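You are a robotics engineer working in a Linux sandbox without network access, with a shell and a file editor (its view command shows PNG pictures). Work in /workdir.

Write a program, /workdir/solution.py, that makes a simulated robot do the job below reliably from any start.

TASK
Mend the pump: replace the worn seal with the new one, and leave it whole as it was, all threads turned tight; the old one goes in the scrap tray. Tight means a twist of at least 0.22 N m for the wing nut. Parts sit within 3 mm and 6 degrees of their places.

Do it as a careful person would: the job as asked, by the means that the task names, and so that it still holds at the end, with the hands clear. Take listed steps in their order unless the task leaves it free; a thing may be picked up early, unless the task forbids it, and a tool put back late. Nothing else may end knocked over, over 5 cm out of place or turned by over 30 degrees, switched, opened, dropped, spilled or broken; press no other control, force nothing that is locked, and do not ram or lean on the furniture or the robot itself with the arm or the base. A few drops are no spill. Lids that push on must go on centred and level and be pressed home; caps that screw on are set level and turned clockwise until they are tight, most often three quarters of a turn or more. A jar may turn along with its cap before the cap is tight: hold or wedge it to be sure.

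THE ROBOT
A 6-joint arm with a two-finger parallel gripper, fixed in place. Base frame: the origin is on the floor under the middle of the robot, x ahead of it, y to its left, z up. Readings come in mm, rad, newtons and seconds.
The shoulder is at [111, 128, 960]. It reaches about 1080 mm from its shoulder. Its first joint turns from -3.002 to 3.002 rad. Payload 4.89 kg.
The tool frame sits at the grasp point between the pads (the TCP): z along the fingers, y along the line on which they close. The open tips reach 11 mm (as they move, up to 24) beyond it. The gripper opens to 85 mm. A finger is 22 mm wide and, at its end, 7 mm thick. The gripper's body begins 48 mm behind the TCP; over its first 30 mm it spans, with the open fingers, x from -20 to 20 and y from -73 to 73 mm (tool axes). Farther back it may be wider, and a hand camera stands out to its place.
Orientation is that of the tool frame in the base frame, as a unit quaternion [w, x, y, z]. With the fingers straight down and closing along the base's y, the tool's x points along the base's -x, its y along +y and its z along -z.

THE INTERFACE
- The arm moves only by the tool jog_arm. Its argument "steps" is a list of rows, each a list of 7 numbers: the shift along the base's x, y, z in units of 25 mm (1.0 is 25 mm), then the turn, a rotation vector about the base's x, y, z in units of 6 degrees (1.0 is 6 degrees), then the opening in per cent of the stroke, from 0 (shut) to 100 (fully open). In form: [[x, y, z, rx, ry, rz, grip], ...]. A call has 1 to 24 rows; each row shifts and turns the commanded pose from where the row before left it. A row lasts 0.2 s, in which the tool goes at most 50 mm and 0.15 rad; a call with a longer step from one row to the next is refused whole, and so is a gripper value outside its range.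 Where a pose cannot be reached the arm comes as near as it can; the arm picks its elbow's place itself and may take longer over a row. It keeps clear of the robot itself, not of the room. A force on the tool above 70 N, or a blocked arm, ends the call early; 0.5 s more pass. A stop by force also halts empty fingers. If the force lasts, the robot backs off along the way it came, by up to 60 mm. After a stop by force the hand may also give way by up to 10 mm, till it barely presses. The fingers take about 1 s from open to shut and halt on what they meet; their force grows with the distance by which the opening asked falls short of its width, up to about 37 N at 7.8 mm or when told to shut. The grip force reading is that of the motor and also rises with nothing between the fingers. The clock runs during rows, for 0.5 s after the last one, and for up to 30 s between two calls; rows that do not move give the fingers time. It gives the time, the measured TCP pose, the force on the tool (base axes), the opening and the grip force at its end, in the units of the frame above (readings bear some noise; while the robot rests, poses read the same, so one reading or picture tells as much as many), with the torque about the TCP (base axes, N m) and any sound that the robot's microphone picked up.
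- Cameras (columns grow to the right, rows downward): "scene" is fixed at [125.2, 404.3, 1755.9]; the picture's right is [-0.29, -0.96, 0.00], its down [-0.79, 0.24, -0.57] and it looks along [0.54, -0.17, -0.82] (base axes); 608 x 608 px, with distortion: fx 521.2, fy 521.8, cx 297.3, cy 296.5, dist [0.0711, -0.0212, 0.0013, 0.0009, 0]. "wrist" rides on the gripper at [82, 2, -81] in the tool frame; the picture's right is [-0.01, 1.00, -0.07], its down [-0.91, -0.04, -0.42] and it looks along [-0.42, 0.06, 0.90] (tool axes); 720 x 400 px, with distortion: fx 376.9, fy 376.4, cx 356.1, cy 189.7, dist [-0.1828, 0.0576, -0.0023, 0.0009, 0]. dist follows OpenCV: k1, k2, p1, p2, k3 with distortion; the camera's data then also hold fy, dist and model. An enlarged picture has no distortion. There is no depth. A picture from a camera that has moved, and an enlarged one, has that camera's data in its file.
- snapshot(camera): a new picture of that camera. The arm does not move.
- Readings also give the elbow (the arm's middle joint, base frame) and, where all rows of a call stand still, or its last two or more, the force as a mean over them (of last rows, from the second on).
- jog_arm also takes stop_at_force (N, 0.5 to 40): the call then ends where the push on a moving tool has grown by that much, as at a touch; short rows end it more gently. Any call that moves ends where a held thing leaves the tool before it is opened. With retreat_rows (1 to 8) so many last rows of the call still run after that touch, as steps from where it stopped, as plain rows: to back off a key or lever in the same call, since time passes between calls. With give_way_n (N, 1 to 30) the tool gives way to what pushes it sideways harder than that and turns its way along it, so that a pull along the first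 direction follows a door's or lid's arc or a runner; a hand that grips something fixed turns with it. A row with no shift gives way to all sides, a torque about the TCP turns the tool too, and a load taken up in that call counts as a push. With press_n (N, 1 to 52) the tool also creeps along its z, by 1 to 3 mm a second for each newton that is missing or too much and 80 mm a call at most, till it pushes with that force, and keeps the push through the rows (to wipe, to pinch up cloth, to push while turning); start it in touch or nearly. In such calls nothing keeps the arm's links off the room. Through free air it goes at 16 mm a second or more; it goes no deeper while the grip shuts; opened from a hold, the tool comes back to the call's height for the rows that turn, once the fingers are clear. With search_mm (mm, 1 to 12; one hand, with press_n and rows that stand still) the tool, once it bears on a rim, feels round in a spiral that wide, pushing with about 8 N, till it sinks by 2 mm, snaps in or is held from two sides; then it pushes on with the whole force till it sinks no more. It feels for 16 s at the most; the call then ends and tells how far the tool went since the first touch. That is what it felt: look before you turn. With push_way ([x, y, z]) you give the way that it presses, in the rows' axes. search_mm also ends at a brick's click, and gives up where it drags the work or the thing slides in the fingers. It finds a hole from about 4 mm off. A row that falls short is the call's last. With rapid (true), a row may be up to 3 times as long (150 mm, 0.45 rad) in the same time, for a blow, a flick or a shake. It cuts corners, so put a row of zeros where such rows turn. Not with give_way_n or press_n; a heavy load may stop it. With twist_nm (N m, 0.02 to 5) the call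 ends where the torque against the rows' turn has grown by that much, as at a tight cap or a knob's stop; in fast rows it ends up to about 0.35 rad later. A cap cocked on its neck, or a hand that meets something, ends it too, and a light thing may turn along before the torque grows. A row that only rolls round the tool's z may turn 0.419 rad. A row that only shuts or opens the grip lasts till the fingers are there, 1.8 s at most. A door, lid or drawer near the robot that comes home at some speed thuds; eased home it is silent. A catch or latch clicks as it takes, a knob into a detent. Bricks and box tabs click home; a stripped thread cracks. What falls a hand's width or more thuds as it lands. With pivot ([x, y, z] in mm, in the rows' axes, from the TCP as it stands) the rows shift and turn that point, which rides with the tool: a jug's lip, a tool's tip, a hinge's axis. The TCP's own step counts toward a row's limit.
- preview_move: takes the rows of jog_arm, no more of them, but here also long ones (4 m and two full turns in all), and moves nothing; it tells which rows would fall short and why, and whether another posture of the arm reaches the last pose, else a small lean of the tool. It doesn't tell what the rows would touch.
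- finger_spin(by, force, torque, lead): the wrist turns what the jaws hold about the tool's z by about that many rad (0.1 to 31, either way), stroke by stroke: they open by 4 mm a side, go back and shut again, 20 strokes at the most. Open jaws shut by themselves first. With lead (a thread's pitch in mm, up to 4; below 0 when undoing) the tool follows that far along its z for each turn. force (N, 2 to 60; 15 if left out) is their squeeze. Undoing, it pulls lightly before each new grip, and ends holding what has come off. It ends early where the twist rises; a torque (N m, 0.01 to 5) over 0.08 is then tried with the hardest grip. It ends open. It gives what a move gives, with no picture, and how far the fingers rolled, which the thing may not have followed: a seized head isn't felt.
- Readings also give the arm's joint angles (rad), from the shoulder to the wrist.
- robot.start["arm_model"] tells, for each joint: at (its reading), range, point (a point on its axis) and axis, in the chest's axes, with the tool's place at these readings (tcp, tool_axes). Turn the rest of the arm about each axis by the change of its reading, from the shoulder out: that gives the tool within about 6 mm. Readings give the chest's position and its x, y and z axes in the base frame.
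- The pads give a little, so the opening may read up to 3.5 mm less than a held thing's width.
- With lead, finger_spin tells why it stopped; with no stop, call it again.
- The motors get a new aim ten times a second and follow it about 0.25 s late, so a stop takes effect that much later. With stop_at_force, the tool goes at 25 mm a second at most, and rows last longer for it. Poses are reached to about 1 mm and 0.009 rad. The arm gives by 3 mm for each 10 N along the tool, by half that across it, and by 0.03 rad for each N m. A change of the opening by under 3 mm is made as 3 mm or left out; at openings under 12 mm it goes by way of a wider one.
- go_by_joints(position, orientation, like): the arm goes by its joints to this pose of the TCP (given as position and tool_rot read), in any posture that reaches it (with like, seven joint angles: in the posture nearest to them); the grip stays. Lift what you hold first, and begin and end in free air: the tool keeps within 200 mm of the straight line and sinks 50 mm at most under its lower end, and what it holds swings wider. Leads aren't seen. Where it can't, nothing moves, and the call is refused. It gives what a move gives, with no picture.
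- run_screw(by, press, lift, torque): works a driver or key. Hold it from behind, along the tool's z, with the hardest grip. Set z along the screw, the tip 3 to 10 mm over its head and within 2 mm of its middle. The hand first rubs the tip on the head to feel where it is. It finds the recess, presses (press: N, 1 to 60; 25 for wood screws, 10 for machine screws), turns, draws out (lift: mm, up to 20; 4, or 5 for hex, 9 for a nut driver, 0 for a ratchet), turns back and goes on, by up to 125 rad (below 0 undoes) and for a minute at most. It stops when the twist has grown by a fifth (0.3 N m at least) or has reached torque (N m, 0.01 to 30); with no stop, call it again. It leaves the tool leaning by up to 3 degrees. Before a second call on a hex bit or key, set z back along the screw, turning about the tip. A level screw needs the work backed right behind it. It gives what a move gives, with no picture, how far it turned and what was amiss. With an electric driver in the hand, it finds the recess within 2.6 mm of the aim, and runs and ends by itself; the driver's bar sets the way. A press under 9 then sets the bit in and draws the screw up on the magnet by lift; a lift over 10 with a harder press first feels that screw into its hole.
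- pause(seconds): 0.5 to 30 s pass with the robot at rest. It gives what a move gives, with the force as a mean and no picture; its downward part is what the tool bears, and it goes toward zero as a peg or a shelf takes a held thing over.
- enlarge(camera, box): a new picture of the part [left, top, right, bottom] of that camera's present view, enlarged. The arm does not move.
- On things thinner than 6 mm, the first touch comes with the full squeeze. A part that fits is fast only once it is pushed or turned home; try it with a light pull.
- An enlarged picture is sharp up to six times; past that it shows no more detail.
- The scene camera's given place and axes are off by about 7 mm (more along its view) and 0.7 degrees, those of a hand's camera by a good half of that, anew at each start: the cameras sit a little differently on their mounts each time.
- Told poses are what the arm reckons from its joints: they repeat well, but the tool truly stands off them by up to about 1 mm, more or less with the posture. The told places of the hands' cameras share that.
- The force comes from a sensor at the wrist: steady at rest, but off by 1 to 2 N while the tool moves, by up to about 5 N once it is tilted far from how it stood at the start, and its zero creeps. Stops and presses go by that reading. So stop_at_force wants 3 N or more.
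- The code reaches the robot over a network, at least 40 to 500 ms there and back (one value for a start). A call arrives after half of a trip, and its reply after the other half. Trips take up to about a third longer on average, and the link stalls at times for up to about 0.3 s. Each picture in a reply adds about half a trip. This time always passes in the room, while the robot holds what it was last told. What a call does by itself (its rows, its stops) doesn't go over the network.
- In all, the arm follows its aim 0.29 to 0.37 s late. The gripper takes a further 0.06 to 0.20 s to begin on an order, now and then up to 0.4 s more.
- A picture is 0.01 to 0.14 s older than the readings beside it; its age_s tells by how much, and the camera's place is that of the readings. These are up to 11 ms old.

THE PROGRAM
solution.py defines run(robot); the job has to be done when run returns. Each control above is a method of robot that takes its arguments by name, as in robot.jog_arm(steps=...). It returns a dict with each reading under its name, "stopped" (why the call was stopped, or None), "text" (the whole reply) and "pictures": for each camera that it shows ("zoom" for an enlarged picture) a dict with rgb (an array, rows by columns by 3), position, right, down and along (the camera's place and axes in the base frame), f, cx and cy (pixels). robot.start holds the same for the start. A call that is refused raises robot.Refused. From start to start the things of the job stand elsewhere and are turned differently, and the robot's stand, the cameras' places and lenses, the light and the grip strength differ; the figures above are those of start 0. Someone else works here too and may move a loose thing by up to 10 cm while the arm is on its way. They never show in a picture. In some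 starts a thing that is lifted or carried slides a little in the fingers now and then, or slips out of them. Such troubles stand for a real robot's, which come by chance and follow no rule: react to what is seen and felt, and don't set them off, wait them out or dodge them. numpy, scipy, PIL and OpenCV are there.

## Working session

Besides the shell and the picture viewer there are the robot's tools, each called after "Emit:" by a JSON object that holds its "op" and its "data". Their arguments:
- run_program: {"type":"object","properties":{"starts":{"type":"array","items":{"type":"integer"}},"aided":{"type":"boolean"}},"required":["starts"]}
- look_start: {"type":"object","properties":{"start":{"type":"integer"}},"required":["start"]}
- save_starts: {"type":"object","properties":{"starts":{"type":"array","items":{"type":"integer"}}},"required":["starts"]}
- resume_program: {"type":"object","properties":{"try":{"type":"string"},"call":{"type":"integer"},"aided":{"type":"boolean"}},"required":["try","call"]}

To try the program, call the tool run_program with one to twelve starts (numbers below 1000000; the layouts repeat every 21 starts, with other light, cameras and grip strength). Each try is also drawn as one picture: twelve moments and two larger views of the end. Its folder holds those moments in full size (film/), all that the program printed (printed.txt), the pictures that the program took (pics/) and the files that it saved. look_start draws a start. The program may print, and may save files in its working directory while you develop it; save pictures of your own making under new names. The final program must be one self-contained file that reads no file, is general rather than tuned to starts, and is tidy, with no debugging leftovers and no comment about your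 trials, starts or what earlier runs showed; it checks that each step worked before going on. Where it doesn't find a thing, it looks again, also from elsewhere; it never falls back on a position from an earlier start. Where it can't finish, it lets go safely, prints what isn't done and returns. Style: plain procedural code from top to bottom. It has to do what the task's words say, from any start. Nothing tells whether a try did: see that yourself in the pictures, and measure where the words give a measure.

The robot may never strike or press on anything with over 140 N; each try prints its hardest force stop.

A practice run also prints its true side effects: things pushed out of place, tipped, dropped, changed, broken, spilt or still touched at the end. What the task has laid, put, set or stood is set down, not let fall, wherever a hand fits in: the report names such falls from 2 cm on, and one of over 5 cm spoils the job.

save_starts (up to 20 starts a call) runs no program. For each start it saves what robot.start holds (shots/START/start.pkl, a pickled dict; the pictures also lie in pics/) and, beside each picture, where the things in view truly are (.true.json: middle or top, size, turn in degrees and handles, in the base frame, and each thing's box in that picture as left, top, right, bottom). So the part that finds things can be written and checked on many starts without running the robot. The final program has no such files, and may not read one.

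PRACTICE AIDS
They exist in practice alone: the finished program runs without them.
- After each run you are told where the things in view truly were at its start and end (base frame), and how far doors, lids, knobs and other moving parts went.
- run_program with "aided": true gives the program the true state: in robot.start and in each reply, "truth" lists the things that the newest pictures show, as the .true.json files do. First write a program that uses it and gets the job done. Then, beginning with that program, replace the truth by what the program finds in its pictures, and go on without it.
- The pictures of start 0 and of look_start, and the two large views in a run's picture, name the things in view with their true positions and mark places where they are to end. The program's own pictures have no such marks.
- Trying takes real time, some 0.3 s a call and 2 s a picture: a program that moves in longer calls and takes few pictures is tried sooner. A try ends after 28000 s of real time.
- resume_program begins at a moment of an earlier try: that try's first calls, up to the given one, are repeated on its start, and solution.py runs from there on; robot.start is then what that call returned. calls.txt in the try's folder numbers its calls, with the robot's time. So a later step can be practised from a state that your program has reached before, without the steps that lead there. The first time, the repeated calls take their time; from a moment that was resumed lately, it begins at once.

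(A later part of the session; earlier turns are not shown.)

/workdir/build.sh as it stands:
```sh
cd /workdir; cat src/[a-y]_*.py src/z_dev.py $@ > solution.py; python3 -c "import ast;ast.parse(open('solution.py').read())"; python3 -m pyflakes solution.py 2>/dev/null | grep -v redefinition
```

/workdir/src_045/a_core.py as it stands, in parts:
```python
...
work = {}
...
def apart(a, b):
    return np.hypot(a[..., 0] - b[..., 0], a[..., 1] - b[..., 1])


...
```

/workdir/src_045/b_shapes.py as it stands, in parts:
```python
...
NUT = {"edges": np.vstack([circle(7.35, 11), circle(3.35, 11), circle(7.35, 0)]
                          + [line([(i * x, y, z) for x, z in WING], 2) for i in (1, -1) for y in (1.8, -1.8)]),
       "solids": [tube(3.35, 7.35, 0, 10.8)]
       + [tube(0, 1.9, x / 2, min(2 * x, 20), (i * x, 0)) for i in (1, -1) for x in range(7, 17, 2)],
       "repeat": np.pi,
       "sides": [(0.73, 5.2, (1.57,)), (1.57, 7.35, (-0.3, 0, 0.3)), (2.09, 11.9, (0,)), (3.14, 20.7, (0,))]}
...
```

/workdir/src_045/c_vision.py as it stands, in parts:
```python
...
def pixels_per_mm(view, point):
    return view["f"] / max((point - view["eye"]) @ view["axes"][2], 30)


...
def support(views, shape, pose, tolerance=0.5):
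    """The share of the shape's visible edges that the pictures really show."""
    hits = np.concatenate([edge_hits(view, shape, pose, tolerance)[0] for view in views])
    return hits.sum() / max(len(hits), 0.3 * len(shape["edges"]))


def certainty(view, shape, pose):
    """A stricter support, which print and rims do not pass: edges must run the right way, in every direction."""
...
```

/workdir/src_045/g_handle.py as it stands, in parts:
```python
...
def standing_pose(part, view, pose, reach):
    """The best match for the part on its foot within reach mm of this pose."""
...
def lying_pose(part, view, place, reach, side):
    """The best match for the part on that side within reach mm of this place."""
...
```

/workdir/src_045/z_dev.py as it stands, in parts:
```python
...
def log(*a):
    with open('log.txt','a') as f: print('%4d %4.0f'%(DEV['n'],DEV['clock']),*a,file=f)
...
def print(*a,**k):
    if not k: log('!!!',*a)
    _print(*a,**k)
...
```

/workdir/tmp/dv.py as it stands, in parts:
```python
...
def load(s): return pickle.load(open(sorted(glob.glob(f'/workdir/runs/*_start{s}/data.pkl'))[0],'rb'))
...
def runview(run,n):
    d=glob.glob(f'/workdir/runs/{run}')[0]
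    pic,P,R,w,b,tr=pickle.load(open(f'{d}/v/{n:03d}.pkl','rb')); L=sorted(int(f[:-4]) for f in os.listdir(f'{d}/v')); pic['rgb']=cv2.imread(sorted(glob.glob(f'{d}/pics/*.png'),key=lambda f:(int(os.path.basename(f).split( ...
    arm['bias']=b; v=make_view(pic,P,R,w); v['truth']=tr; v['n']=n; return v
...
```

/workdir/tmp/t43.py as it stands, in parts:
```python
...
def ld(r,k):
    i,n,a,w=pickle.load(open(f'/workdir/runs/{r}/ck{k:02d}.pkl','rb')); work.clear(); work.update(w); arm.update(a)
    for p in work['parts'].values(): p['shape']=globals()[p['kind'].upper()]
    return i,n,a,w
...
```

```bash
cd /workdir && tmp/L 053_126 126 215 190 | grep -v -E 'SEE|reaches|set_open' | cut -c1-170
```

```text
 130 277 ONPUMP second wing nut True [-0.03 0.18 5.41] ([557.0,453.0,941.0],9.0,0,930.0)
 133 284 turn_nut<stroke [556.6 453.4 956.7] ln 0.1 rl -0.06 F [-0.8,-1.2,-0.3] T [0.13,-0.12,0.05] w 14.0 stopped in row 5: the torque grew by the amount asked; the comm
 134 287 turn_nut<unscrew [556.6 453.3 956.1] ln 0.3 rl 3.02 F [-0.6,-1.3,4.0] T [0.07,0.05,0.06] w 14.0 
 135 289 comes_off<comes_off [556.6 453.3 956.1] ln 0.1 rl 3.02 F [0.28,-0.74,-7.07] T [0.08,-0.1,-0.01] w 14.0 
 136 291 take_new_grip<unscrew [556.6 453.5 984.6] ln 0.1 rl 3.03 F [-0.4,-1.4,-1.1] T [0.21,-0.07,-0.01] w 32.0 
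 139 298 turn_nut<stroke [556.5 453.6 956.1] ln 0.2 rl -0.12 F [-0.2,-0.2,2.6] T [0.01,0.03,0.01] w 14.0 
 140 300 turn_nut<stroke [556.8 453.6 956.1] ln 0.2 rl -3.02 F [0.6,-1.0,2.7] T [0.17,0.09,0.01] w 14.0 
 141 302 comes_off<comes_off [556.9 453.4 960.1] ln 0.2 rl -3.02 F [0.2,-1.06,-0.94] T [0.16,0.04,-0.01] w 14.0 
 143 304 HOLD second wing nut True [-1.2 -0.04 26.36] [0.49 -0.06] est [555.85 453.12 945.94] true ([557.0,454.0,957.0],-180.0,0,946.0)
 147 312 HOLD second wing nut True [-1.04 0.46 26.36] [0.7 -0.25] est [478.4 608.3 781.93] true ([478.0,608.0,793.0],15.0,0,782.0)
 151 321 === CHECKPOINT 4 call 151 rt 390 take off the third wing nut
 157 330 ONPUMP third wing nut True [0.04 0.01 0.69] ([595.0,352.0,935.0],-69.0,0,924.0)
 160 338 turn_nut<stroke [594.9 351.4 951.8] ln 0.2 rl -1.56 F [2.8,-3.8,-0.2] T [0.16,0.14,-0.01] w 15.1 
 161 339 turn_nut<stroke [595.2 351.9 952.1] ln 0.1 rl -3.02 F [0.7,-1.4,-3.2] T [0.19,-0.01,-0.03] w 15.1 
 162 344 take_new_grip<unscrew [594.9 351.8 977.5] ln 0.3 rl 3.02 F [0.3,-0.7,-0.6] T [0.11,0.01,0.0] w 32.0 
 165 350 turn_nut<stroke [594.7 351.7 953.4] ln 0.2 rl -0.12 F [-0.1,-0.9,-0.3] T [0.12,-0.02,-0.03] w 14.0 
 166 353 turn_nut<stroke [594.9 352. 954. ] ln 0.2 rl -3.02 F [-0.2,-1.0,-2.7] T [0.17,-0.07,-0.03] w 14.0 
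 167 358 take_new_grip<unscrew [595. 352. 979.4] ln 0.2 rl 3.02 F [0.1,-0.5,-1.0] T [0.08,-0.01,-0.02] w 32.0 
 170 363 turn_nut<stroke [595. 351.8 954.5] ln 0.1 rl -0.12 F [0.1,-0.2,-0.3] T [0.09,-0.01,-0.02] w 14.0 
 171 366 turn_nut<stroke [594.7 351.7 955. ] ln 0.1 rl -3.02 F [0.1,-1.1,-3.4] T [0.12,0.01,-0.01] w 14.0 
 172 371 take_new_grip<unscrew [594.4 351.8 980.1] ln 0.2 rl 3.02 F [0.4,-0.4,-0.4] T [0.07,0.03,0.0] w 32.0 
 175 377 turn_nut<stroke [595. 352. 955.8] ln 0.1 rl -0.12 F [0.0,-1.0,2.2] T [0.11,-0.04,-0.03] w 14.0 
 176 380 turn_nut<stroke [594.3 351.8 956.6] ln 0.1 rl -3.02 F [-0.6,-1.8,2.4] T [0.16,-0.06,-0.03] w 14.0 
 177 385 take_new_grip<unscrew [594.5 351.7 979.7] ln 0.4 rl 3.02 F [-0.2,-1.2,-1.0] T [0.17,-0.06,-0.01] w 32.0 
 180 391 turn_nut<stroke [594.9 351.8 955.1] ln 0.1 rl -0.12 F [-0.3,-0.4,-0.4] T [0.08,-0.06,0.0] w 14.0 
 181 394 turn_nut<stroke [594.8 351.9 955.5] ln 0.1 rl -3.02 F [-0.6,-0.4,2.0] T [0.07,-0.05,-0.05] w 14.0 
 182 396 comes_off<comes_off [594.8 351.9 955.6] ln 0.2 rl -3.02 F [0.42,-0.12,-9.76] T [0.07,-0.08,0.02] w 14.0 
 183 402 take_new_grip<unscrew [594.8 351.9 984.3] ln 0.2 rl 3.01 F [-1.1,-0.8,-0.7] T [0.13,-0.17,-0.02] w 32.0 
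 186 408 turn_nut<stroke [594.9 352.1 955.7] ln 0.2 rl -0.12 F [-0.4,-1.1,0.5] T [0.19,-0.08,-0.03] w 14.0 
 187 411 turn_nut<stroke [595. 352.2 955.9] ln 0.1 rl -3.03 F [-1.0,-0.2,2.5] T [0.06,-0.15,0.0] w 14.0 
 188 412 comes_off<comes_off [595. 352. 960.2] ln 0.1 rl -3.02 F [-0.39,-1.09,-0.75] T [0.2,-0.06,0.0] w 14.0 
 190 414 HOLD third wing nut True [-1.14 -0.01 26.35] [0.29 -0.29] est [593.55 351.73 946.24] true ([595.0,352.0,958.0],172.0,0,947.0)
 194 423 HOLD third wing nut True [-0.56 0.19 26.36] [0.51 -0.42] est [407.21 568.48 782.24] true ([407.0,568.0,793.0],0.0,0,783.0)
 198 431 === CHECKPOINT 5 call 198 rt 526 end
 199 434 !!! The pump is mended.
```

```bash
cd /workdir && cat runs/0[3-4]*/printed.txt | grep While | sed -E 's/.*: the //; s/(first|second|third) //' | sort | uniq -c | sort -rn | head -30; sh build.sh
```

```text
     18 wing nut slipped out of the fingers.
     18 casing was not found.
     17 wing nut was not found.
     17 wing nut is not where it was.
     11 casing slipped out of the fingers.
     10 While trying to take off the impeller: there is no room to put the impeller down.
     10 While trying to get the hand clear: there is no room to put the impeller down.
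      9 pump was not found again.
      9 fingers met something beside the new seal.
      8 pump was not felt under the casing where it should be.
      8 impeller slipped out of the fingers.
      7 surface under the wing nut was not felt where it should be.
      7 spring is not where it was.
      5 new seal does not go home.
      4 worn seal slipped out of the fingers.
      4 new seal is not where it was.
      4 impeller is not where it was.
      3 wing nut sits askew in the fingers.
      2 worn seal was not found.
      2 spring was not found.
      2 spring slipped out of the fingers.
      2 new seal slipped out of the fingers.
      2 new seal sits askew in the fingers.
      1 worn seal is not where it was.
      1 pump is not where it was.
      1 fingers met something beside the impeller.
      1 casing sits askew in the fingers.
      1 casing is not where it was.
```

Emit:
{"op": "run_program", "data": {"starts": [128,129,130,131,132,133,134,135,136,137,138,139], "aided": true}}

```text
start 128: the program ran to its end; ended at 1181 s after 742 calls; force stops 0; side effects: none; picture: runs/054_start128/film.png
truly, at the start (base frame, mm): pool pump motor middle [865.0, 303.0, 830.0], turned -34.0 degrees; new seal middle [888.0, 85.0, 752.0], turned 147.0 degrees; pump casing middle [860.0, 296.0, 895.0], turned -34.0 degrees; wing nut middle [894.0, 347.0, 917.0], turned 120.0 degrees; wing nut middle [807.0, 304.0, 918.0], turned -131.0 degrees; wing nut middle [888.0, 250.0, 918.0], turned -58.0 degrees; tray top [652.0, 215.0, 747.0], turned -155.0 degrees
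truly, at the end (base frame, mm): pool pump motor middle [864.0, 303.0, 830.0], turned -33.0 degrees; pump casing middle [859.0, 296.0, 895.0], turned -34.0 degrees; wing nut middle [894.0, 347.0, 917.0], turned -90.0 degrees; wing nut middle [806.0, 304.0, 917.0], turned 83.0 degrees; wing nut middle [888.0, 250.0, 917.0], turned 56.0 degrees; worn seal middle [652.0, 215.0, 754.0], turned -75.0 degrees; tray top [652.0, 215.0, 747.0], turned -155.0 degrees; scrap tray middle [652.0, 215.0, 755.0], turned -155.0 degrees; seal card middle [899.0, 101.0, 744.0], turned -58.0 degrees
While trying to fit the impeller: the impeller slipped out of the fingers.
While trying to fit and tighten the third wing nut: the third wing nut slipped out of the fingers.
The third wing nut is tight at 0.44 N m.
The second wing nut is tight at 0.37 N m.
The first wing nut is tight at 0.38 N m.
The pump is mended.

start 129: the program ran to its end; ended at 1268 s after 657 calls; force stops 0; side effects: none; picture: runs/054_start129/film.png
truly, at the start (base frame, mm): pool pump motor middle [845.0, -21.0, 823.0], turned -45.0 degrees; new seal middle [1038.0, -3.0, 741.0], turned 116.0 degrees; pump casing middle [838.0, -27.0, 893.0], turned -45.0 degrees; wing nut middle [885.0, 19.0, 916.0], turned -45.0 degrees; wing nut middle [784.0, -8.0, 916.0], turned -45.0 degrees; wing nut middle [858.0, -81.0, 916.0], turned -45.0 degrees; tray top [771.0, 205.0, 735.0], turned 0.0 degrees
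truly, at the end (base frame, mm): pool pump motor middle [845.0, -21.0, 823.0], turned -45.0 degrees; pump casing middle [838.0, -26.0, 893.0], turned -45.0 degrees; wing nut middle [885.0, 19.0, 916.0], turned 149.0 degrees; wing nut middle [784.0, -8.0, 916.0], turned 158.0 degrees; wing nut middle [858.0, -81.0, 916.0], turned 115.0 degrees; worn seal middle [770.0, 204.0, 742.0], turned -90.0 degrees; tray top [771.0, 205.0, 735.0], turned 0.0 degrees; scrap tray middle [771.0, 205.0, 743.0], turned 0.0 degrees; pump leaflet middle [1135.0, 199.0, 863.0], turned -55.0 degrees; seal card middle [1026.0, 0.0, 732.0], turned -49.0 degrees
The third wing nut is tight at 0.37 N m.
The second wing nut is tight at 0.37 N m.
The first wing nut is tight at 0.38 N m.
The pump is mended.

start 130: the program ran to its end; ended at 1177 s after 709 calls; force stops 0; side effects: none; picture: runs/054_start130/film.png
truly, at the start (base frame, mm): pool pump motor middle [805.0, 427.0, 824.0], turned -72.0 degrees; new seal middle [1007.0, 195.0, 750.0], turned -42.0 degrees; pump casing middle [797.0, 424.0, 886.0], turned -72.0 degrees; wing nut middle [852.0, 442.0, 907.0], turned -72.0 degrees; wing nut middle [762.0, 462.0, 908.0], turned -35.0 degrees; wing nut middle [790.0, 373.0, 908.0], turned -41.0 degrees; tray top [658.0, 577.0, 746.0], turned -44.0 degrees
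truly, at the end (base frame, mm): pool pump motor middle [806.0, 426.0, 824.0], turned -72.0 degrees; pump casing middle [799.0, 424.0, 886.0], turned -72.0 degrees; wing nut middle [853.0, 442.0, 907.0], turned 35.0 degrees; wing nut middle [763.0, 461.0, 907.0], turned 116.0 degrees; wing nut middle [792.0, 373.0, 907.0], turned 54.0 degrees; worn seal middle [657.0, 577.0, 752.0], turned -60.0 degrees; tray top [658.0, 577.0, 746.0], turned -44.0 degrees; scrap tray middle [658.0, 577.0, 754.0], turned -44.0 degrees
While trying to take off the casing: the casing slipped out of the fingers.
The third wing nut is tight at 0.40 N m.
The second wing nut is tight at 0.43 N m.
The first wing nut is tight at 0.45 N m.
The pump is mended.

start 131: the program ran to its end; ended at 1175 s after 686 calls; force stops 0; side effects: none; picture: runs/054_start131/film.png
truly, at the start (base frame, mm): pool pump motor middle [880.0, 236.0, 834.0], turned -68.0 degrees; new seal middle [935.0, 88.0, 750.0], turned 178.0 degrees; pump casing middle [871.0, 233.0, 904.0], turned -68.0 degrees; wing nut middle [932.0, 258.0, 929.0], turned 68.0 degrees; wing nut middle [829.0, 272.0, 927.0], turned -68.0 degrees; wing nut middle [868.0, 175.0, 928.0], turned -164.0 degrees; tray top [714.0, 510.0, 745.0], turned -62.0 degrees
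truly, at the end (base frame, mm): pool pump motor middle [880.0, 236.0, 834.0], turned -68.0 degrees; pump casing middle [871.0, 233.0, 904.0], turned -68.0 degrees; wing nut middle [932.0, 257.0, 927.0], turned 146.0 degrees; wing nut middle [829.0, 272.0, 927.0], turned -23.0 degrees; wing nut middle [868.0, 175.0, 927.0], turned -62.0 degrees; worn seal middle [713.0, 509.0, 752.0], turned -60.0 degrees; tray top [714.0, 510.0, 745.0], turned -62.0 degrees; scrap tray middle [714.0, 510.0, 753.0], turned -62.0 degrees; carbon brush box middle [562.0, 788.0, 750.0], turned 9.0 degrees; bearing box middle [411.0, 659.0, 750.0], turned -11.0 degrees
truly, parts that move: white mailer right inner wall turns from 90 (shut) to 0 (open) degrees: 0 at the start, 0 to 0 on the way, 0 at the end; white mailer right wall top turns from 90 (shut) to 0 (open) degrees: 0 at the start, 0 to 0 on the way, 0 at the end; white mailer right outer wall turns from 90 (shut) to 0 (open) degrees: 0 at the start, 0 to 0 on the way, 0 at the end; white mailer right front ear turns from 90 (shut) to 0 (open) degrees: -0 at the start, -0 to -0 on the way, -0 at the end; white mailer right back ear turns from 90 (shut) to 0 (open) degrees: 0 at the start, 0 to 0 on the way, 0 at the end; white mailer right lid wing turns from 90 (shut) to 0 (open) degrees: 0 at the start, 0 to 0 on the way, 0 at the end
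The third wing nut is tight at 0.37 N m.
The second wing nut is tight at 0.41 N m.
The first wing nut is tight at 0.46 N m.
The pump is mended.

start 132: the program ran to its end; ended at 1400 s after 784 calls; force stops 0; side effects: none; picture: runs/054_start132/film.png
truly, at the start (base frame, mm): pool pump motor middle [797.0, 199.0, 825.0], turned -69.0 degrees; new seal middle [968.0, -122.0, 750.0], turned 101.0 degrees; pump casing middle [790.0, 196.0, 889.0], turned -69.0 degrees; wing nut middle [846.0, 217.0, 912.0], turned 145.0 degrees; wing nut middle [752.0, 233.0, 911.0], turned -69.0 degrees; wing nut middle [785.0, 144.0, 911.0], turned -69.0 degrees; tray top [709.0, 418.0, 745.0], turned -67.0 degrees
truly, at the end (base frame, mm): 
While trying to take off the casing: the casing slipped out of the fingers.
While trying to fit the spring: the spring is not where it was.
While trying to fit the impeller: the impeller slipped out of the fingers.
The third wing nut is tight at 0.49 N m.
The second wing nut is tight at 0.41 N m.
The first wing nut is tight at 0.47 N m.
The pump is mended.

start 133: the program ran to its end; ended at 1131 s after 655 calls; force stops 0; side effects: none; picture: runs/054_start133/film.png
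truly, at the start (base frame, mm): pool pump motor middle [805.0, 197.0, 833.0], turned 3.0 degrees; new seal middle [963.0, 15.0, 754.0], turned -72.0 degrees; pump casing middle [805.0, 188.0, 899.0], turned 3.0 degrees; wing nut middle [802.0, 250.0, 922.0], turned 167.0 degrees; wing nut middle [756.0, 162.0, 923.0], turned 59.0 degrees; wing nut middle [856.0, 167.0, 923.0], turned 18.0 degrees; tray top [676.0, 460.0, 749.0], turned -63.0 degrees
truly, at the end (base frame, mm): pool pump motor middle [805.0, 196.0, 833.0], turned 3.0 degrees; pump casing middle [805.0, 188.0, 899.0], turned 2.0 degrees; wing nut middle [802.0, 250.0, 922.0], turned -117.0 degrees; worn seal middle [676.0, 459.0, 756.0], turned -60.0 degrees; tray top [676.0, 460.0, 749.0], turned -63.0 degrees; scrap tray middle [676.0, 460.0, 757.0], turned -63.0 degrees; bearing box middle [386.0, 613.0, 753.0], turned -93.0 degrees
While trying to fit and tighten the third wing nut: the third wing nut is not where it was.
The third wing nut is tight at 0.39 N m.
The second wing nut is tight at 0.38 N m.
The first wing nut is tight at 0.43 N m.
The pump is mended.

start 134: the program ran to its end; ended at 1849 s after 944 calls; force stops 0; side effects: none; picture: runs/054_start134/film.png
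truly, at the start (base frame, mm): pool pump motor middle [794.0, -43.0, 839.0], turned -64.0 degrees; new seal middle [991.0, -116.0, 757.0], turned -22.0 degrees; brass impeller middle [791.0, -45.0, 908.0], turned -64.0 degrees; pump casing middle [786.0, -47.0, 907.0], turned -64.0 degrees; wing nut middle [844.0, -19.0, 931.0], turned 56.0 degrees; wing nut middle [742.0, -12.0, 932.0], turned -49.0 degrees; wing nut middle [787.0, -103.0, 930.0], turned -64.0 degrees; tray top [738.0, 338.0, 752.0], turned -61.0 degrees
truly, at the end (base frame, mm): pool pump motor middle [794.0, -41.0, 839.0], turned -66.0 degrees; brass impeller middle [791.0, -43.0, 908.0], turned -66.0 degrees; pump casing middle [787.0, -44.0, 907.0], turned -66.0 degrees; wing nut middle [845.0, -19.0, 930.0], turned -50.0 degrees; wing nut middle [744.0, -8.0, 930.0], turned 134.0 degrees; wing nut middle [785.0, -101.0, 930.0], turned 87.0 degrees; worn seal middle [738.0, 337.0, 759.0], turned -75.0 degrees; tray top [738.0, 338.0, 752.0], turned -61.0 degrees; scrap tray middle [738.0, 338.0, 761.0], turned -61.0 degrees
truly, parts that move: white mailer right inner wall turns from 90 (shut) to 0 (open) degrees: 0 at the start, 0 to 0 on the way, 0 at the end; white mailer right wall top turns from 90 (shut) to 0 (open) degrees: 0 at the start, 0 to 0 on the way, 0 at the end; white mailer right outer wall turns from 90 (shut) to 0 (open) degrees: 0 at the start, 0 to 0 on the way, 0 at the end; white mailer right back ear turns from 90 (shut) to 0 (open) degrees: 0 at the start, 0 to 0 on the way, 0 at the end; white mailer right lid wing turns from 90 (shut) to 0 (open) degrees: 0 at the start, 0 to 0 on the way, 0 at the end
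While trying to take off the second wing nut: the second wing nut slipped out of the fingers.
While trying to fit and tighten the third wing nut: the third wing nut slipped out of the fingers.
While trying to fit and tighten the third wing nut: the third wing nut slipped out of the fingers.
While trying to fit and tighten the third wing nut: the third wing nut slipped out of the fingers.
The third wing nut is tight at 0.37 N m.
While trying to fit and tighten the second wing nut: the second wing nut sits askew in the fingers.
While trying to fit and tighten the second wing nut: the second wing nut sits askew in the fingers.
While trying to fit and tighten the second wing nut: the second wing nut is not where it was.
The second wing nut is tight at 0.37 N m.
The first wing nut is tight at 0.37 N m.
The pump is mended.

start 135: the program ran to its end; ended at 1371 s after 712 calls; force stops 0; side effects: none; picture: runs/054_start135/film.png
truly, at the start (base frame, mm): pool pump motor middle [714.0, 405.0, 836.0], turned -89.0 degrees; new seal middle [1000.0, 265.0, 758.0], turned -49.0 degrees; pump casing middle [706.0, 404.0, 901.0], turned -89.0 degrees; wing nut middle [767.0, 406.0, 925.0], turned 84.0 degrees; wing nut middle [682.0, 453.0, 924.0], turned -14.0 degrees; wing nut middle [684.0, 355.0, 925.0], turned 130.0 degrees; tray top [587.0, 604.0, 753.0], turned -30.0 degrees
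truly, at the end (base frame, mm): pool pump motor middle [714.0, 405.0, 836.0], turned -89.0 degrees; pump casing middle [705.0, 405.0, 901.0], turned -89.0 degrees; wing nut middle [767.0, 405.0, 923.0], turned -171.0 degrees; wing nut middle [682.0, 453.0, 923.0], turned 39.0 degrees; wing nut middle [683.0, 355.0, 923.0], turned 175.0 degrees; worn seal middle [587.0, 603.0, 760.0], turned -45.0 degrees; tray top [587.0, 604.0, 753.0], turned -30.0 degrees; scrap tray middle [587.0, 604.0, 761.0], turned -30.0 degrees; carbon brush box middle [336.0, 794.0, 758.0], turned -77.0 degrees; bearing box middle [276.0, 676.0, 757.0], turned -50.0 degrees
truly, parts that move: white mailer right inner wall turns from 90 (shut) to 0 (open) degrees: 0 at the start, 0 to 0 on the way, 0 at the end
The third wing nut is tight at 0.41 N m.
The second wing nut is tight at 0.42 N m.
While trying to fit and tighten the first wing nut: the first wing nut is not where it was.
The first wing nut is tight at 0.45 N m.
The pump is mended.

start 136: the program ran to its end; ended at 1323 s after 717 calls; force stops 0; side effects: none; picture: runs/054_start136/film.png
truly, at the start (base frame, mm): pool pump motor middle [667.0, 576.0, 832.0], turned -23.0 degrees; new seal middle [761.0, 489.0, 755.0], turned -151.0 degrees; pump casing middle [664.0, 568.0, 897.0], turned -23.0 degrees; wing nut middle [687.0, 624.0, 920.0], turned -130.0 degrees; wing nut middle [610.0, 566.0, 919.0], turned -23.0 degrees; wing nut middle [699.0, 529.0, 919.0], turned -152.0 degrees; tray top [428.0, 731.0, 750.0], turned -48.0 degrees
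truly, at the end (base frame, mm): pool pump motor middle [667.0, 577.0, 832.0], turned -22.0 degrees; pump casing middle [664.0, 570.0, 897.0], turned -22.0 degrees; wing nut middle [687.0, 625.0, 919.0], turned -30.0 degrees; wing nut middle [611.0, 566.0, 919.0], turned -11.0 degrees; wing nut middle [700.0, 529.0, 919.0], turned 132.0 degrees; worn seal middle [428.0, 731.0, 757.0], turned -29.0 degrees; tray top [428.0, 731.0, 750.0], turned -48.0 degrees; scrap tray middle [428.0, 731.0, 759.0], turned -48.0 degrees; carbon brush box middle [192.0, 937.0, 756.0], turned -33.0 degrees; bearing box middle [80.0, 749.0, 755.0], turned -58.0 degrees
The third wing nut is tight at 0.39 N m.
The second wing nut is tight at 0.43 N m.
The first wing nut is tight at 0.43 N m.
The pump is mended.

start 137: the program ran to its end; ended at 1678 s after 734 calls; force stops 0; side effects: none; picture: runs/054_start137/film.png
truly, at the start (base frame, mm): pool pump motor middle [797.0, 347.0, 831.0], turned -75.0 degrees; new seal middle [855.0, 117.0, 751.0], turned 103.0 degrees; pump casing middle [788.0, 345.0, 898.0], turned -75.0 degrees; wing nut middle [849.0, 361.0, 921.0], turned -75.0 degrees; wing nut middle [752.0, 387.0, 921.0], turned -123.0 degrees; wing nut middle [778.0, 290.0, 921.0], turned -75.0 degrees; tray top [578.0, 557.0, 745.0], turned -38.0 degrees
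truly, at the end (base frame, mm): pool pump motor middle [798.0, 347.0, 831.0], turned -75.0 degrees; pump casing middle [789.0, 346.0, 898.0], turned -75.0 degrees; wing nut middle [850.0, 361.0, 921.0], turned 42.0 degrees; wing nut middle [754.0, 388.0, 921.0], turned -135.0 degrees; wing nut middle [779.0, 291.0, 921.0], turned 6.0 degrees; worn seal middle [578.0, 558.0, 752.0], turned -60.0 degrees; tray top [578.0, 557.0, 745.0], turned -38.0 degrees; scrap tray middle [578.0, 557.0, 753.0], turned -38.0 degrees; carbon brush box middle [391.0, 774.0, 750.0], turned -45.0 degrees; bearing box middle [325.0, 747.0, 764.0], turned -45.0 degrees
truly, parts that move: white mailer right inner wall turns from 90 (shut) to 0 (open) degrees: 0 at the start, 0 to 0 on the way, 0 at the end
While trying to take off the second wing nut: the second wing nut slipped out of the fingers.
While trying to take off the second wing nut: the second wing nut is not where it was.
The third wing nut is tight at 0.37 N m.
The second wing nut is tight at 0.39 N m.
The first wing nut is tight at 0.38 N m.
The pump is mended.

start 138: the program ran to its end; ended at 1163 s after 661 calls; force stops 0; side effects: none; picture: runs/054_start138/film.png
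truly, at the start (base frame, mm): pool pump motor middle [713.0, 358.0, 818.0], turned -114.0 degrees; new seal middle [857.0, 248.0, 744.0], turned 156.0 degrees; pump casing middle [705.0, 361.0, 880.0], turned -114.0 degrees; wing nut middle [759.0, 338.0, 902.0], turned 22.0 degrees; wing nut middle [704.0, 412.0, 902.0], turned -84.0 degrees; wing nut middle [667.0, 327.0, 901.0], turned -114.0 degrees; tray top [500.0, 639.0, 739.0], turned -41.0 degrees
truly, at the end (base frame, mm): pool pump motor middle [713.0, 358.0, 818.0], turned -115.0 degrees; pump casing middle [706.0, 362.0, 880.0], turned -115.0 degrees; wing nut middle [758.0, 337.0, 901.0], turned -166.0 degrees; wing nut middle [705.0, 413.0, 901.0], turned 29.0 degrees; wing nut middle [666.0, 329.0, 901.0], turned -12.0 degrees; worn seal middle [500.0, 639.0, 746.0], turned -45.0 degrees; tray top [500.0, 639.0, 739.0], turned -41.0 degrees; scrap tray middle [500.0, 639.0, 748.0], turned -41.0 degrees; carbon brush box middle [260.0, 903.0, 744.0], turned 9.0 degrees
The third wing nut is tight at 0.38 N m.
The second wing nut is tight at 0.47 N m.
The first wing nut is tight at 0.38 N m.
The pump is mended.

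start 139: the program ran to its end; ended at 1293 s after 717 calls; force stops 0; side effects: none; picture: runs/054_start139/film.png
truly, at the start (base frame, mm): pool pump motor middle [763.0, 230.0, 833.0], turned -45.0 degrees; new seal middle [1097.0, 88.0, 758.0], turned 43.0 degrees; pump casing middle [757.0, 224.0, 897.0], turned -45.0 degrees; wing nut middle [799.0, 266.0, 918.0], turned -45.0 degrees; wing nut middle [708.0, 242.0, 918.0], turned -45.0 degrees; wing nut middle [774.0, 174.0, 918.0], turned -45.0 degrees; tray top [649.0, 499.0, 754.0], turned -30.0 degrees
truly, at the end (base frame, mm): pool pump motor middle [763.0, 229.0, 833.0], turned -45.0 degrees; pump casing middle [758.0, 223.0, 896.0], turned -45.0 degrees; wing nut middle [800.0, 265.0, 918.0], turned 63.0 degrees; wing nut middle [708.0, 241.0, 918.0], turned 41.0 degrees; wing nut middle [775.0, 174.0, 918.0], turned -15.0 degrees; worn seal middle [649.0, 500.0, 760.0], turned -60.0 degrees; tray top [649.0, 499.0, 754.0], turned -30.0 degrees; scrap tray middle [649.0, 499.0, 762.0], turned -30.0 degrees; bearing box middle [351.0, 609.0, 758.0], turned -31.0 degrees
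truly, parts that move: white mailer right inner wall turns from 90 (shut) to 0 (open) degrees: 0 at the start, 0 to 0 on the way, 0 at the end; white mailer right wall top turns from 90 (shut) to 0 (open) degrees: 0 at the start, 0 to 0 on the way, 0 at the end; white mailer right outer wall turns from 90 (shut) to 0 (open) degrees: 0 at the start, 0 to 0 on the way, 0 at the end; white mailer right back ear turns from 90 (shut) to 0 (open) degrees: 0 at the start, 0 to 0 on the way, 0 at the end; white mailer right front ear turns from 90 (shut) to 0 (open) degrees: -0 at the start, -0 to -0 on the way, -0 at the end; white mailer right lid wing turns from 90 (shut) to 0 (open) degrees: 0 at the start, 0 to 0 on the way, 0 at the end
The third wing nut is tight at 0.43 N m.
The second wing nut is tight at 0.57 N m.
The first wing nut is tight at 0.39 N m.
The pump is mended.
```

```bash
cd /workdir && for d in runs/054_*; do echo $(basename $d) $(grep 'ONPUMP worn seal' $d/log.txt | head -1 | sed -E 's/.*\((.*)\)/\1/' | awk -F, '{print $3}') $(python3 - <<E
import pickle,glob
z={}
for f in sorted(glob.glob('$d/v/*.pkl')):
    for t in pickle.load(open(f,'rb'))[5]:
        for k in ('new seal','spring','impeller'):
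            if k in t['name'] and t.get('centre') and 'goal' not in t['name']: z.setdefault(k,[]).append(t['centre'][2])
print({k:(v[0],v[-1]) for k,v in z.items()})
E
); done; grep -E '!!!|HOLD third|HOLD second|ONPUMP third' runs/054_start134/log.txt | awk '$1>480' | cut -c1-175 | head -50
```

```text
054_start128 866.0] {'new seal': (752.0, 866.0), 'impeller': (896.0, 896.0), 'spring': (879.0, 879.0)}
054_start129 862.0] {'new seal': (741.0, 862.0), 'impeller': (894.0, 894.0), 'spring': (876.0, 876.0)}
054_start130 858.0] {'new seal': (750.0, 858.0), 'impeller': (887.0, 887.0), 'spring': (871.0, 871.0)}
054_start131 872.0] {'new seal': (750.0, 872.0), 'impeller': (905.0, 905.0), 'spring': (887.0, 887.0)}
054_start132 861.0] {'new seal': (750.0, 861.0), 'impeller': (890.0, 890.0), 'spring': (873.0, 873.0)}
054_start133 870.0] {'new seal': (754.0, 870.0), 'impeller': (900.0, 900.0), 'spring': (883.0, 883.0)}
054_start134 876.0] {'new seal': (757.0, 876.0), 'impeller': (908.0, 908.0), 'spring': (890.0, 890.0)}
054_start135 872.0] {'new seal': (758.0, 872.0), 'impeller': (902.0, 902.0), 'spring': (885.0, 885.0)}
054_start136 868.0] {'new seal': (755.0, 868.0), 'impeller': (898.0, 898.0), 'spring': (881.0, 881.0)}
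054_start137 868.0] {'new seal': (751.0, 868.0), 'impeller': (899.0, 899.0), 'spring': (881.0, 881.0)}
054_start138 852.0] {'new seal': (744.0, 852.0), 'impeller': (881.0, 881.0), 'spring': (865.0, 865.0)}
054_start139 868.0] {'new seal': (758.0, 868.0), 'impeller': (897.0, 897.0), 'spring': (881.0, 881.0)}
 481  946 !!! While trying to fit and tighten the third wing nut: the third wing nut slipped out of the fingers.
 488  957   ONPUMP third wing nut False [-70.91 149.68 -91.37] ([730.0, 21.0, 779.0], -47.0, 1, 768.0)
 491  960 !!! found third wing nut [765.56  16.71 749.03] 0 ([730.0, 21.0, 779.0], -47.0, 1, 768.0)
 495  975 !!! found third wing nut [762.06  18.64 749.03] 179 ([730.0, 21.0, 779.0], -47.0, 1, 768.0)
 505  996   HOLD third wing nut False [ 1.8   1.16 30.24] [-27.58   0.08] est [683.08 123.53 788.54] true ([679.0, 124.0, 798.0], 179.0, 179, 788.0)
 513 1008 !!! found third wing nut [682.45 123.12 749.03] 0 ([680.0, 124.0, 758.0], 179.0, 180, 748.0)
 523 1027   HOLD third wing nut True [ 0.43  1.42 25.78] [ 0.33 -0.26] est [687.85 125.33 749.03] true ([680.0, 124.0, 758.0], 179.0, 180, 748.0)
 525 1030 !!! While trying to fit and tighten the third wing nut: the third wing nut slipped out of the fingers.
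 530 1035 !!! found third wing nut [634.97 100.81 749.03] 0 ([634.0, 101.0, 758.0], 28.0, 0, 748.0)
 540 1054   HOLD third wing nut True [ 0.14 -0.06 25.76] [-0.17  0.27] est [635.26 100.99 749.04] true ([634.0, 101.0, 758.0], 28.0, 0, 748.0)
 545 1063   HOLD third wing nut True [ 0.5   0.18 25.76] [-0.26  0.08] est [ 788.29 -103.71  957.84] true ([788.0, -103.0, 967.0], 151.0, 0, 957.0)
 630 1228   ONPUMP third wing nut True [-0.06  0.02  1.82] ([788.0, -104.0, 930.0], 89.0, 0, 920.0)
 630 1228 !!! The third wing nut is tight at 0.37 N m.
 643 1254   HOLD second wing nut False [ 0.44 -0.   26.17] [-0.46 -0.  ] est [867.97 144.98 749.03] true ([860.0, 145.0, 758.0], -5.0, 179, 748.0)
 648 1263   HOLD second wing nut True [-0.37  1.52 26.17] [-0.31 -0.14] est [741.7  -14.33 957.83] true ([750.0, -16.0, 967.0], 150.0, 180, 957.0)
 661 1290   HOLD second wing nut True [-2.08  1.28 26.15] [-0.34  0.  ] est [741.87 -11.8  957.84] true ([748.0, -12.0, 969.0], 176.0, 177, 957.0)
 661 1290 !!! While trying to fit and tighten the second wing nut: the second wing nut sits askew in the fingers.
 665 1301   HOLD second wing nut True [-3.64  1.05 26.17] [-0.29  0.17] est [720.09  74.61 788.06] true ([713.0, 78.0, 799.0], -17.0, 176, 787.0)
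 680 1330   HOLD second wing nut True [-0.83  1.58 25.57] [-0.22  0.23] est [721.06  77.92 749.03] true ([714.0, 78.0, 758.0], -17.0, 180, 748.0)
 681 1331 !!! While trying to fit and tighten the second wing nut: the second wing nut sits askew in the fingers.
 684 1336   HOLD second wing nut True [-1.37  3.04 25.58] [-0.23  0.01] est [720.56  77.26 788.72] true ([713.0, 78.0, 798.0], -33.0, 180, 788.0)
 696 1361 !!! While trying to fit and tighten the second wing nut: the second wing nut is not where it was.
 701 1368 !!! found second wing nut [713.27  77.77 749.03] 180 ([713.0, 78.0, 758.0], -33.0, 180, 748.0)
 705 1383 !!! found second wing nut [713.28  77.66 749.03] 180 ([713.0, 78.0, 758.0], -33.0, 180, 748.0)
 714 1400   HOLD second wing nut False [-0.14 -0.19 23.87] [30.12  0.11] est [684.25 123.68 789.31] true ([683.0, 119.0, 797.0], -18.0, 148, 785.0)
 722 1413 !!! found second wing nut [682.5  107.37 749.03] 87 ([682.0, 108.0, 755.0], -18.0, 90, 743.0)
 726 1428 !!! found second wing nut [682.36 106.75 749.03] 90 ([682.0, 108.0, 755.0], -18.0, 90, 743.0)
 735 1446   HOLD second wing nut True [-18.9    0.53  23.17] [53.46 -0.12] est [707.88 138.7  787.85] true ([706.0, 137.0, 799.0], -15.0, 22, 785.0)
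 743 1460 !!! found second wing nut [703.33 131.58 749.03] 0 ([703.0, 132.0, 758.0], -13.0, 0, 748.0)
 753 1479   HOLD second wing nut True [ 0.34  0.03 26.26] [ 0.27 -0.13] est [704.07 132.26 749.04] true ([703.0, 132.0, 758.0], -13.0, 0, 748.0)
 758 1489   HOLD second wing nut True [ 0.34  0.35 26.26] [-0.02 -0.15] est [742.68 -13.22 958.34] true ([743.0, -13.0, 968.0], 158.0, 0, 957.0)
 842 1652 !!! The second wing nut is tight at 0.37 N m.
 940 1843 !!! The first wing nut is tight at 0.37 N m.
 944 1848 !!! The pump is mended.
```

View /workdir/runs/054_start132/film.png

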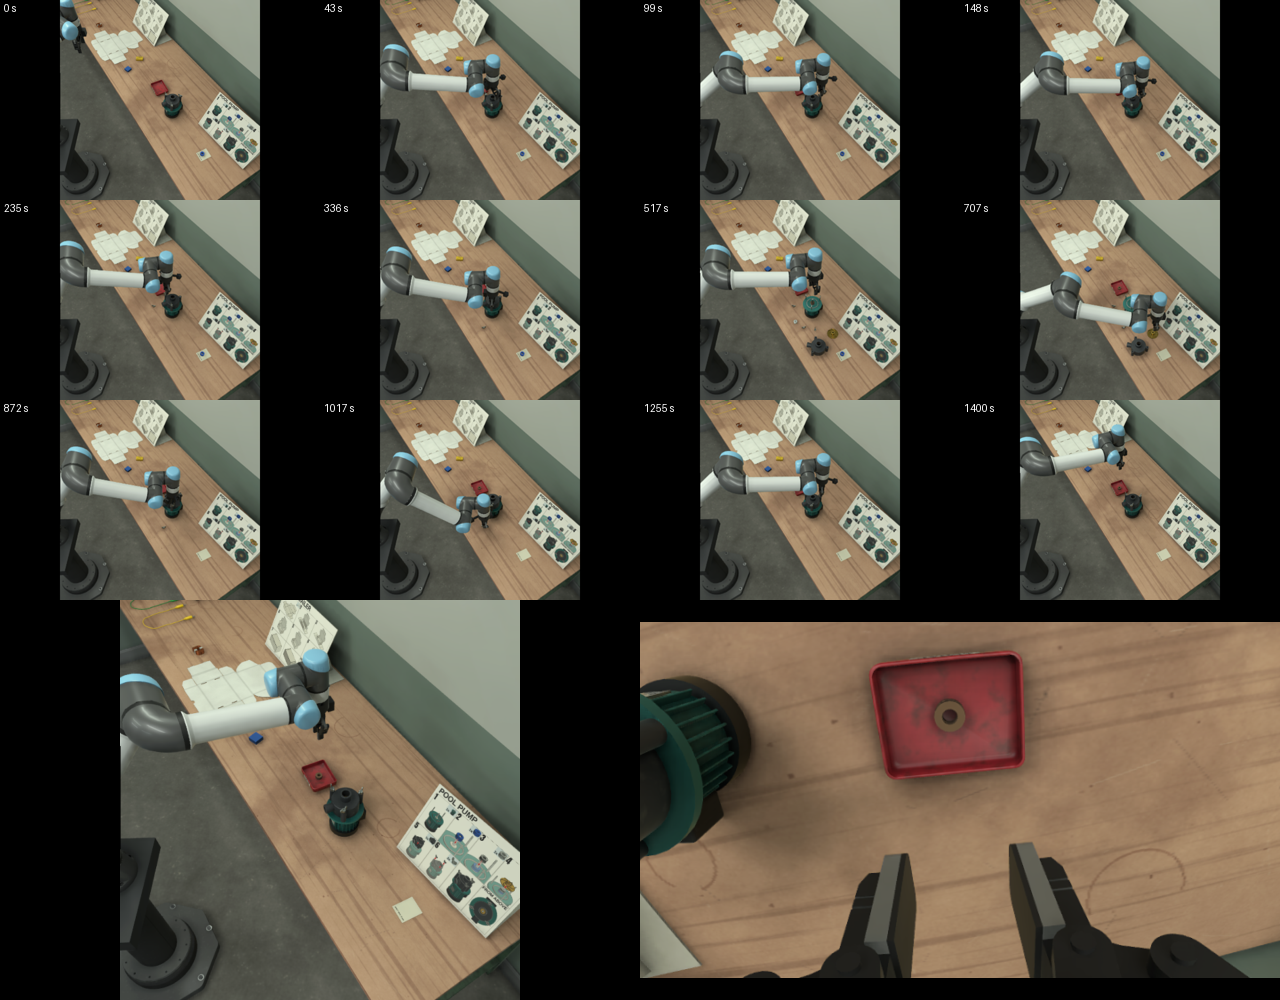

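```bash
cd /workdir && cat > tmp/t63.py <<'E'
__name__='x'
exec(open('/workdir/tmp/t43.py').read())
import re
for d in sorted(glob.glob('/workdir/runs/0[3-5]*/log.txt')):
    r=d.split('/')[-2]
    if r<'034' or not glob.glob(f'/workdir/runs/{r}/ck*.pkl'): continue
    for l in open(d):
        m=re.match(r'\s*(\d+)\s+\d+ !!! found (\w+ wing nut) \[(.*?)\] (\d+) \(\[(.*?)\], \S+ (\d+)',l)
        if not m: continue
        est,true=int(m[4]),int(m[6])
        if est not in (0,179,180,178,177): continue
        ld(r,int(sorted(glob.glob(f'/workdir/runs/{r}/ck*.pkl'))[-1][-6:-4])); p=work['parts'][m[2]]
        for q in work['parts'].values(): q['place']='lost'
        try: v=runview(r,int(m[1]))
        except Exception as e: continue
        X=np.array(m[3].split(),float)
        a=standing_pose(p,v,np.array([*X,0,0,*p['pose'][5:]]),12); b=lying_pose(p,v,X,12,NUT['sides'][-1])
        print(r,m[1],'est',est,'true',true,'off %.0f'%apart(X,np.array(m[5].split(','),float)),'cert %.2f %.2f'%(certainty(v,NUT,a),certainty(v,NUT,b)),'sup %.2f %.2f'%(support([v],NUT,a),support([v],NUT,b)),'ppm %.1f'%pixels_per_mm(v,X))
E
python3 tmp/t63.py
```

```text
035_start210016 577 est 0 true 0 off 3 cert 0.57 0.16 sup 0.69 0.48 ppm 5.5
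036_start210016 459 est 0 true 0 off 0 cert 0.72 0.41 sup 0.92 0.69 ppm 5.1
036_start210016 463 est 0 true 0 off 1 cert 0.80 0.31 sup 0.91 0.46 ppm 5.6
036_start210016 479 est 0 true 0 off 1 cert 0.70 0.55 sup 0.92 0.66 ppm 5.1
037_start210016 511 est 0 true 0 off 1 cert 0.82 0.34 sup 0.97 0.55 ppm 5.1
037_start81 77 est 0 true 0 off 1 cert 0.67 0.59 sup 0.89 0.71 ppm 5.1
037_start81 555 est 0 true 0 off 1 cert 0.71 0.67 sup 0.90 0.76 ppm 5.1
037_start81 559 est 0 true 0 off 0 cert 0.80 0.30 sup 0.93 0.41 ppm 5.6
037_start81 575 est 0 true 0 off 1 cert 0.72 0.58 sup 0.90 0.75 ppm 5.0
042_start102 565 est 0 true 0 off 1 cert 0.70 0.73 sup 0.95 0.98 ppm 4.8
042_start95 212 est 0 true 0 off 1 cert 0.83 0.18 sup 0.96 0.48 ppm 4.8
042_start97 255 est 0 true 0 off 1 cert 0.65 0.61 sup 0.86 0.76 ppm 5.0
054_start128 397 est 0 true 0 off 2 cert 0.65 0.37 sup 0.82 0.50 ppm 5.1
054_start133 366 est 0 true 0 off 1 cert 0.66 0.60 sup 0.86 0.81 ppm 4.6
054_start134 158 est 180 true 180 off 1 cert 0.37 0.74 sup 0.40 0.86 ppm 5.4
054_start134 175 est 0 true 180 off 3 cert 0.59 0.46 sup 0.68 0.60 ppm 4.9
054_start134 472 est 0 true 0 off 1 cert 0.60 0.55 sup 0.96 0.65 ppm 4.8
054_start134 476 est 0 true 0 off 1 cert 0.84 0.12 sup 0.97 0.24 ppm 5.5
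054_start134 491 est 0 true 1 off 36 cert 0.56 0.79 sup 0.76 0.97 ppm 5.0
054_start134 495 est 179 true 1 off 32 cert 0.12 0.68 sup 0.29 0.82 ppm 5.6
054_start134 513 est 0 true 180 off 3 cert 0.56 0.73 sup 0.74 0.93 ppm 4.8
054_start134 530 est 0 true 0 off 1 cert 0.68 0.58 sup 0.88 0.83 ppm 4.7
054_start134 701 est 180 true 180 off 0 cert 0.48 0.68 sup 0.54 0.87 ppm 4.9
054_start134 705 est 180 true 180 off 0 cert 0.22 0.75 sup 0.36 0.85 ppm 5.4
054_start134 743 est 0 true 0 off 1 cert 0.73 0.61 sup 0.93 0.72 ppm 4.9
054_start135 611 est 0 true 0 off 1 cert 0.66 0.57 sup 0.87 0.91 ppm 4.9
054_start137 176 est 0 true 0 off 1 cert 0.66 0.18 sup 0.87 0.57 ppm 5.1
054_start137 184 est 0 true 0 off 1 cert 0.74 0.36 sup 0.91 0.47 ppm 4.8
```

```bash
cd /workdir && cat > tmp/t64.py <<'E'
__name__='x'
exec(open('/workdir/tmp/t43.py').read())
import re
out=[]
for d in sorted(glob.glob('/workdir/runs/0[3-5]*/log.txt')):
    r=d.split('/')[-2]
    if r<'039' or not glob.glob(f'/workdir/runs/{r}/ck*.pkl'): continue
    L=open(d).read().split('\n')
    for i,l in enumerate(L):
        m=re.match(r'\s*(\d+)\s+\d+\s+SEE recognise<pick_up\S* NUT \[\d+\] \[(.*?)\]',l)
        if not m: continue
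        ld(r,int(sorted(glob.glob(f'/workdir/runs/{r}/ck*.pkl'))[-1][-6:-4])); p=work['parts']['first wing nut']
        for q in work['parts'].values(): q['place']='lost'
        try: v=runview(r,int(m[1]))
        except Exception as e: continue
        X=np.array(m[2].split(),float)
        T=[t for t in v['truth'] if t['name']=='wing nut' and apart(np.array(t['centre']),X)<25]
        a=standing_pose(p,v,np.array([*X,0,0,*p['pose'][5:]]),6); b=lying_pose(p,v,X,14,NUT['sides'][-1])
        out.append((certainty(v,NUT,a),certainty(v,NUT,b),support([v],NUT,a),support([v],NUT,b),T[0].get('tilt') if T else None,r,m[1]))
out.sort(key=lambda o:o[0]-o[1]); print(len(out))
for o in out[:16]: print(np.round(o[:4],2),*o[4:])
print(np.sort([o[0] for o in out if o[4]==0])[:10],np.sort([o[2] for o in out if o[4]==0])[:10])
E
python3 tmp/t64.py
```

```text
117
[0.33 0.68 0.44 0.83] 180 054_start134 693
[0.42 0.77 0.51 0.87] 180 054_start134 517
[0.35 0.67 0.44 0.82] 180 054_start134 674
[0.39 0.7  0.45 0.83] 180 054_start134 635
[0.   0.01 0.02 0.09] None 054_start137 180
[0.   0.   0.   0.05] None 042_start102 560
[0.65 0.54 0.9  0.64] 0 042_start100 637
[0.73 0.61 0.98 0.7 ] 0 054_start133 464
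[0.69 0.56 0.96 0.63] 0 042_start98 605
[0.6  0.47 0.82 0.59] 0 039_start84 438
[0.66 0.52 0.9  0.62] 0 042_start101 578
[0.71 0.58 0.96 0.68] 0 039_start90 395
[0.68 0.54 0.96 0.6 ] 0 039_start87 478
[0.58 0.44 0.93 0.65] 0 054_start129 483
[0.69 0.53 0.93 0.65] 0 054_start132 561
[0.71 0.55 0.95 0.71] 0 042_start97 259
[0.56 0.56 0.58 0.58 0.58 0.58 0.59 0.59 0.59 0.59] [0.81 0.82 0.84 0.84 0.85 0.85 0.86 0.86 0.86 0.87]
```

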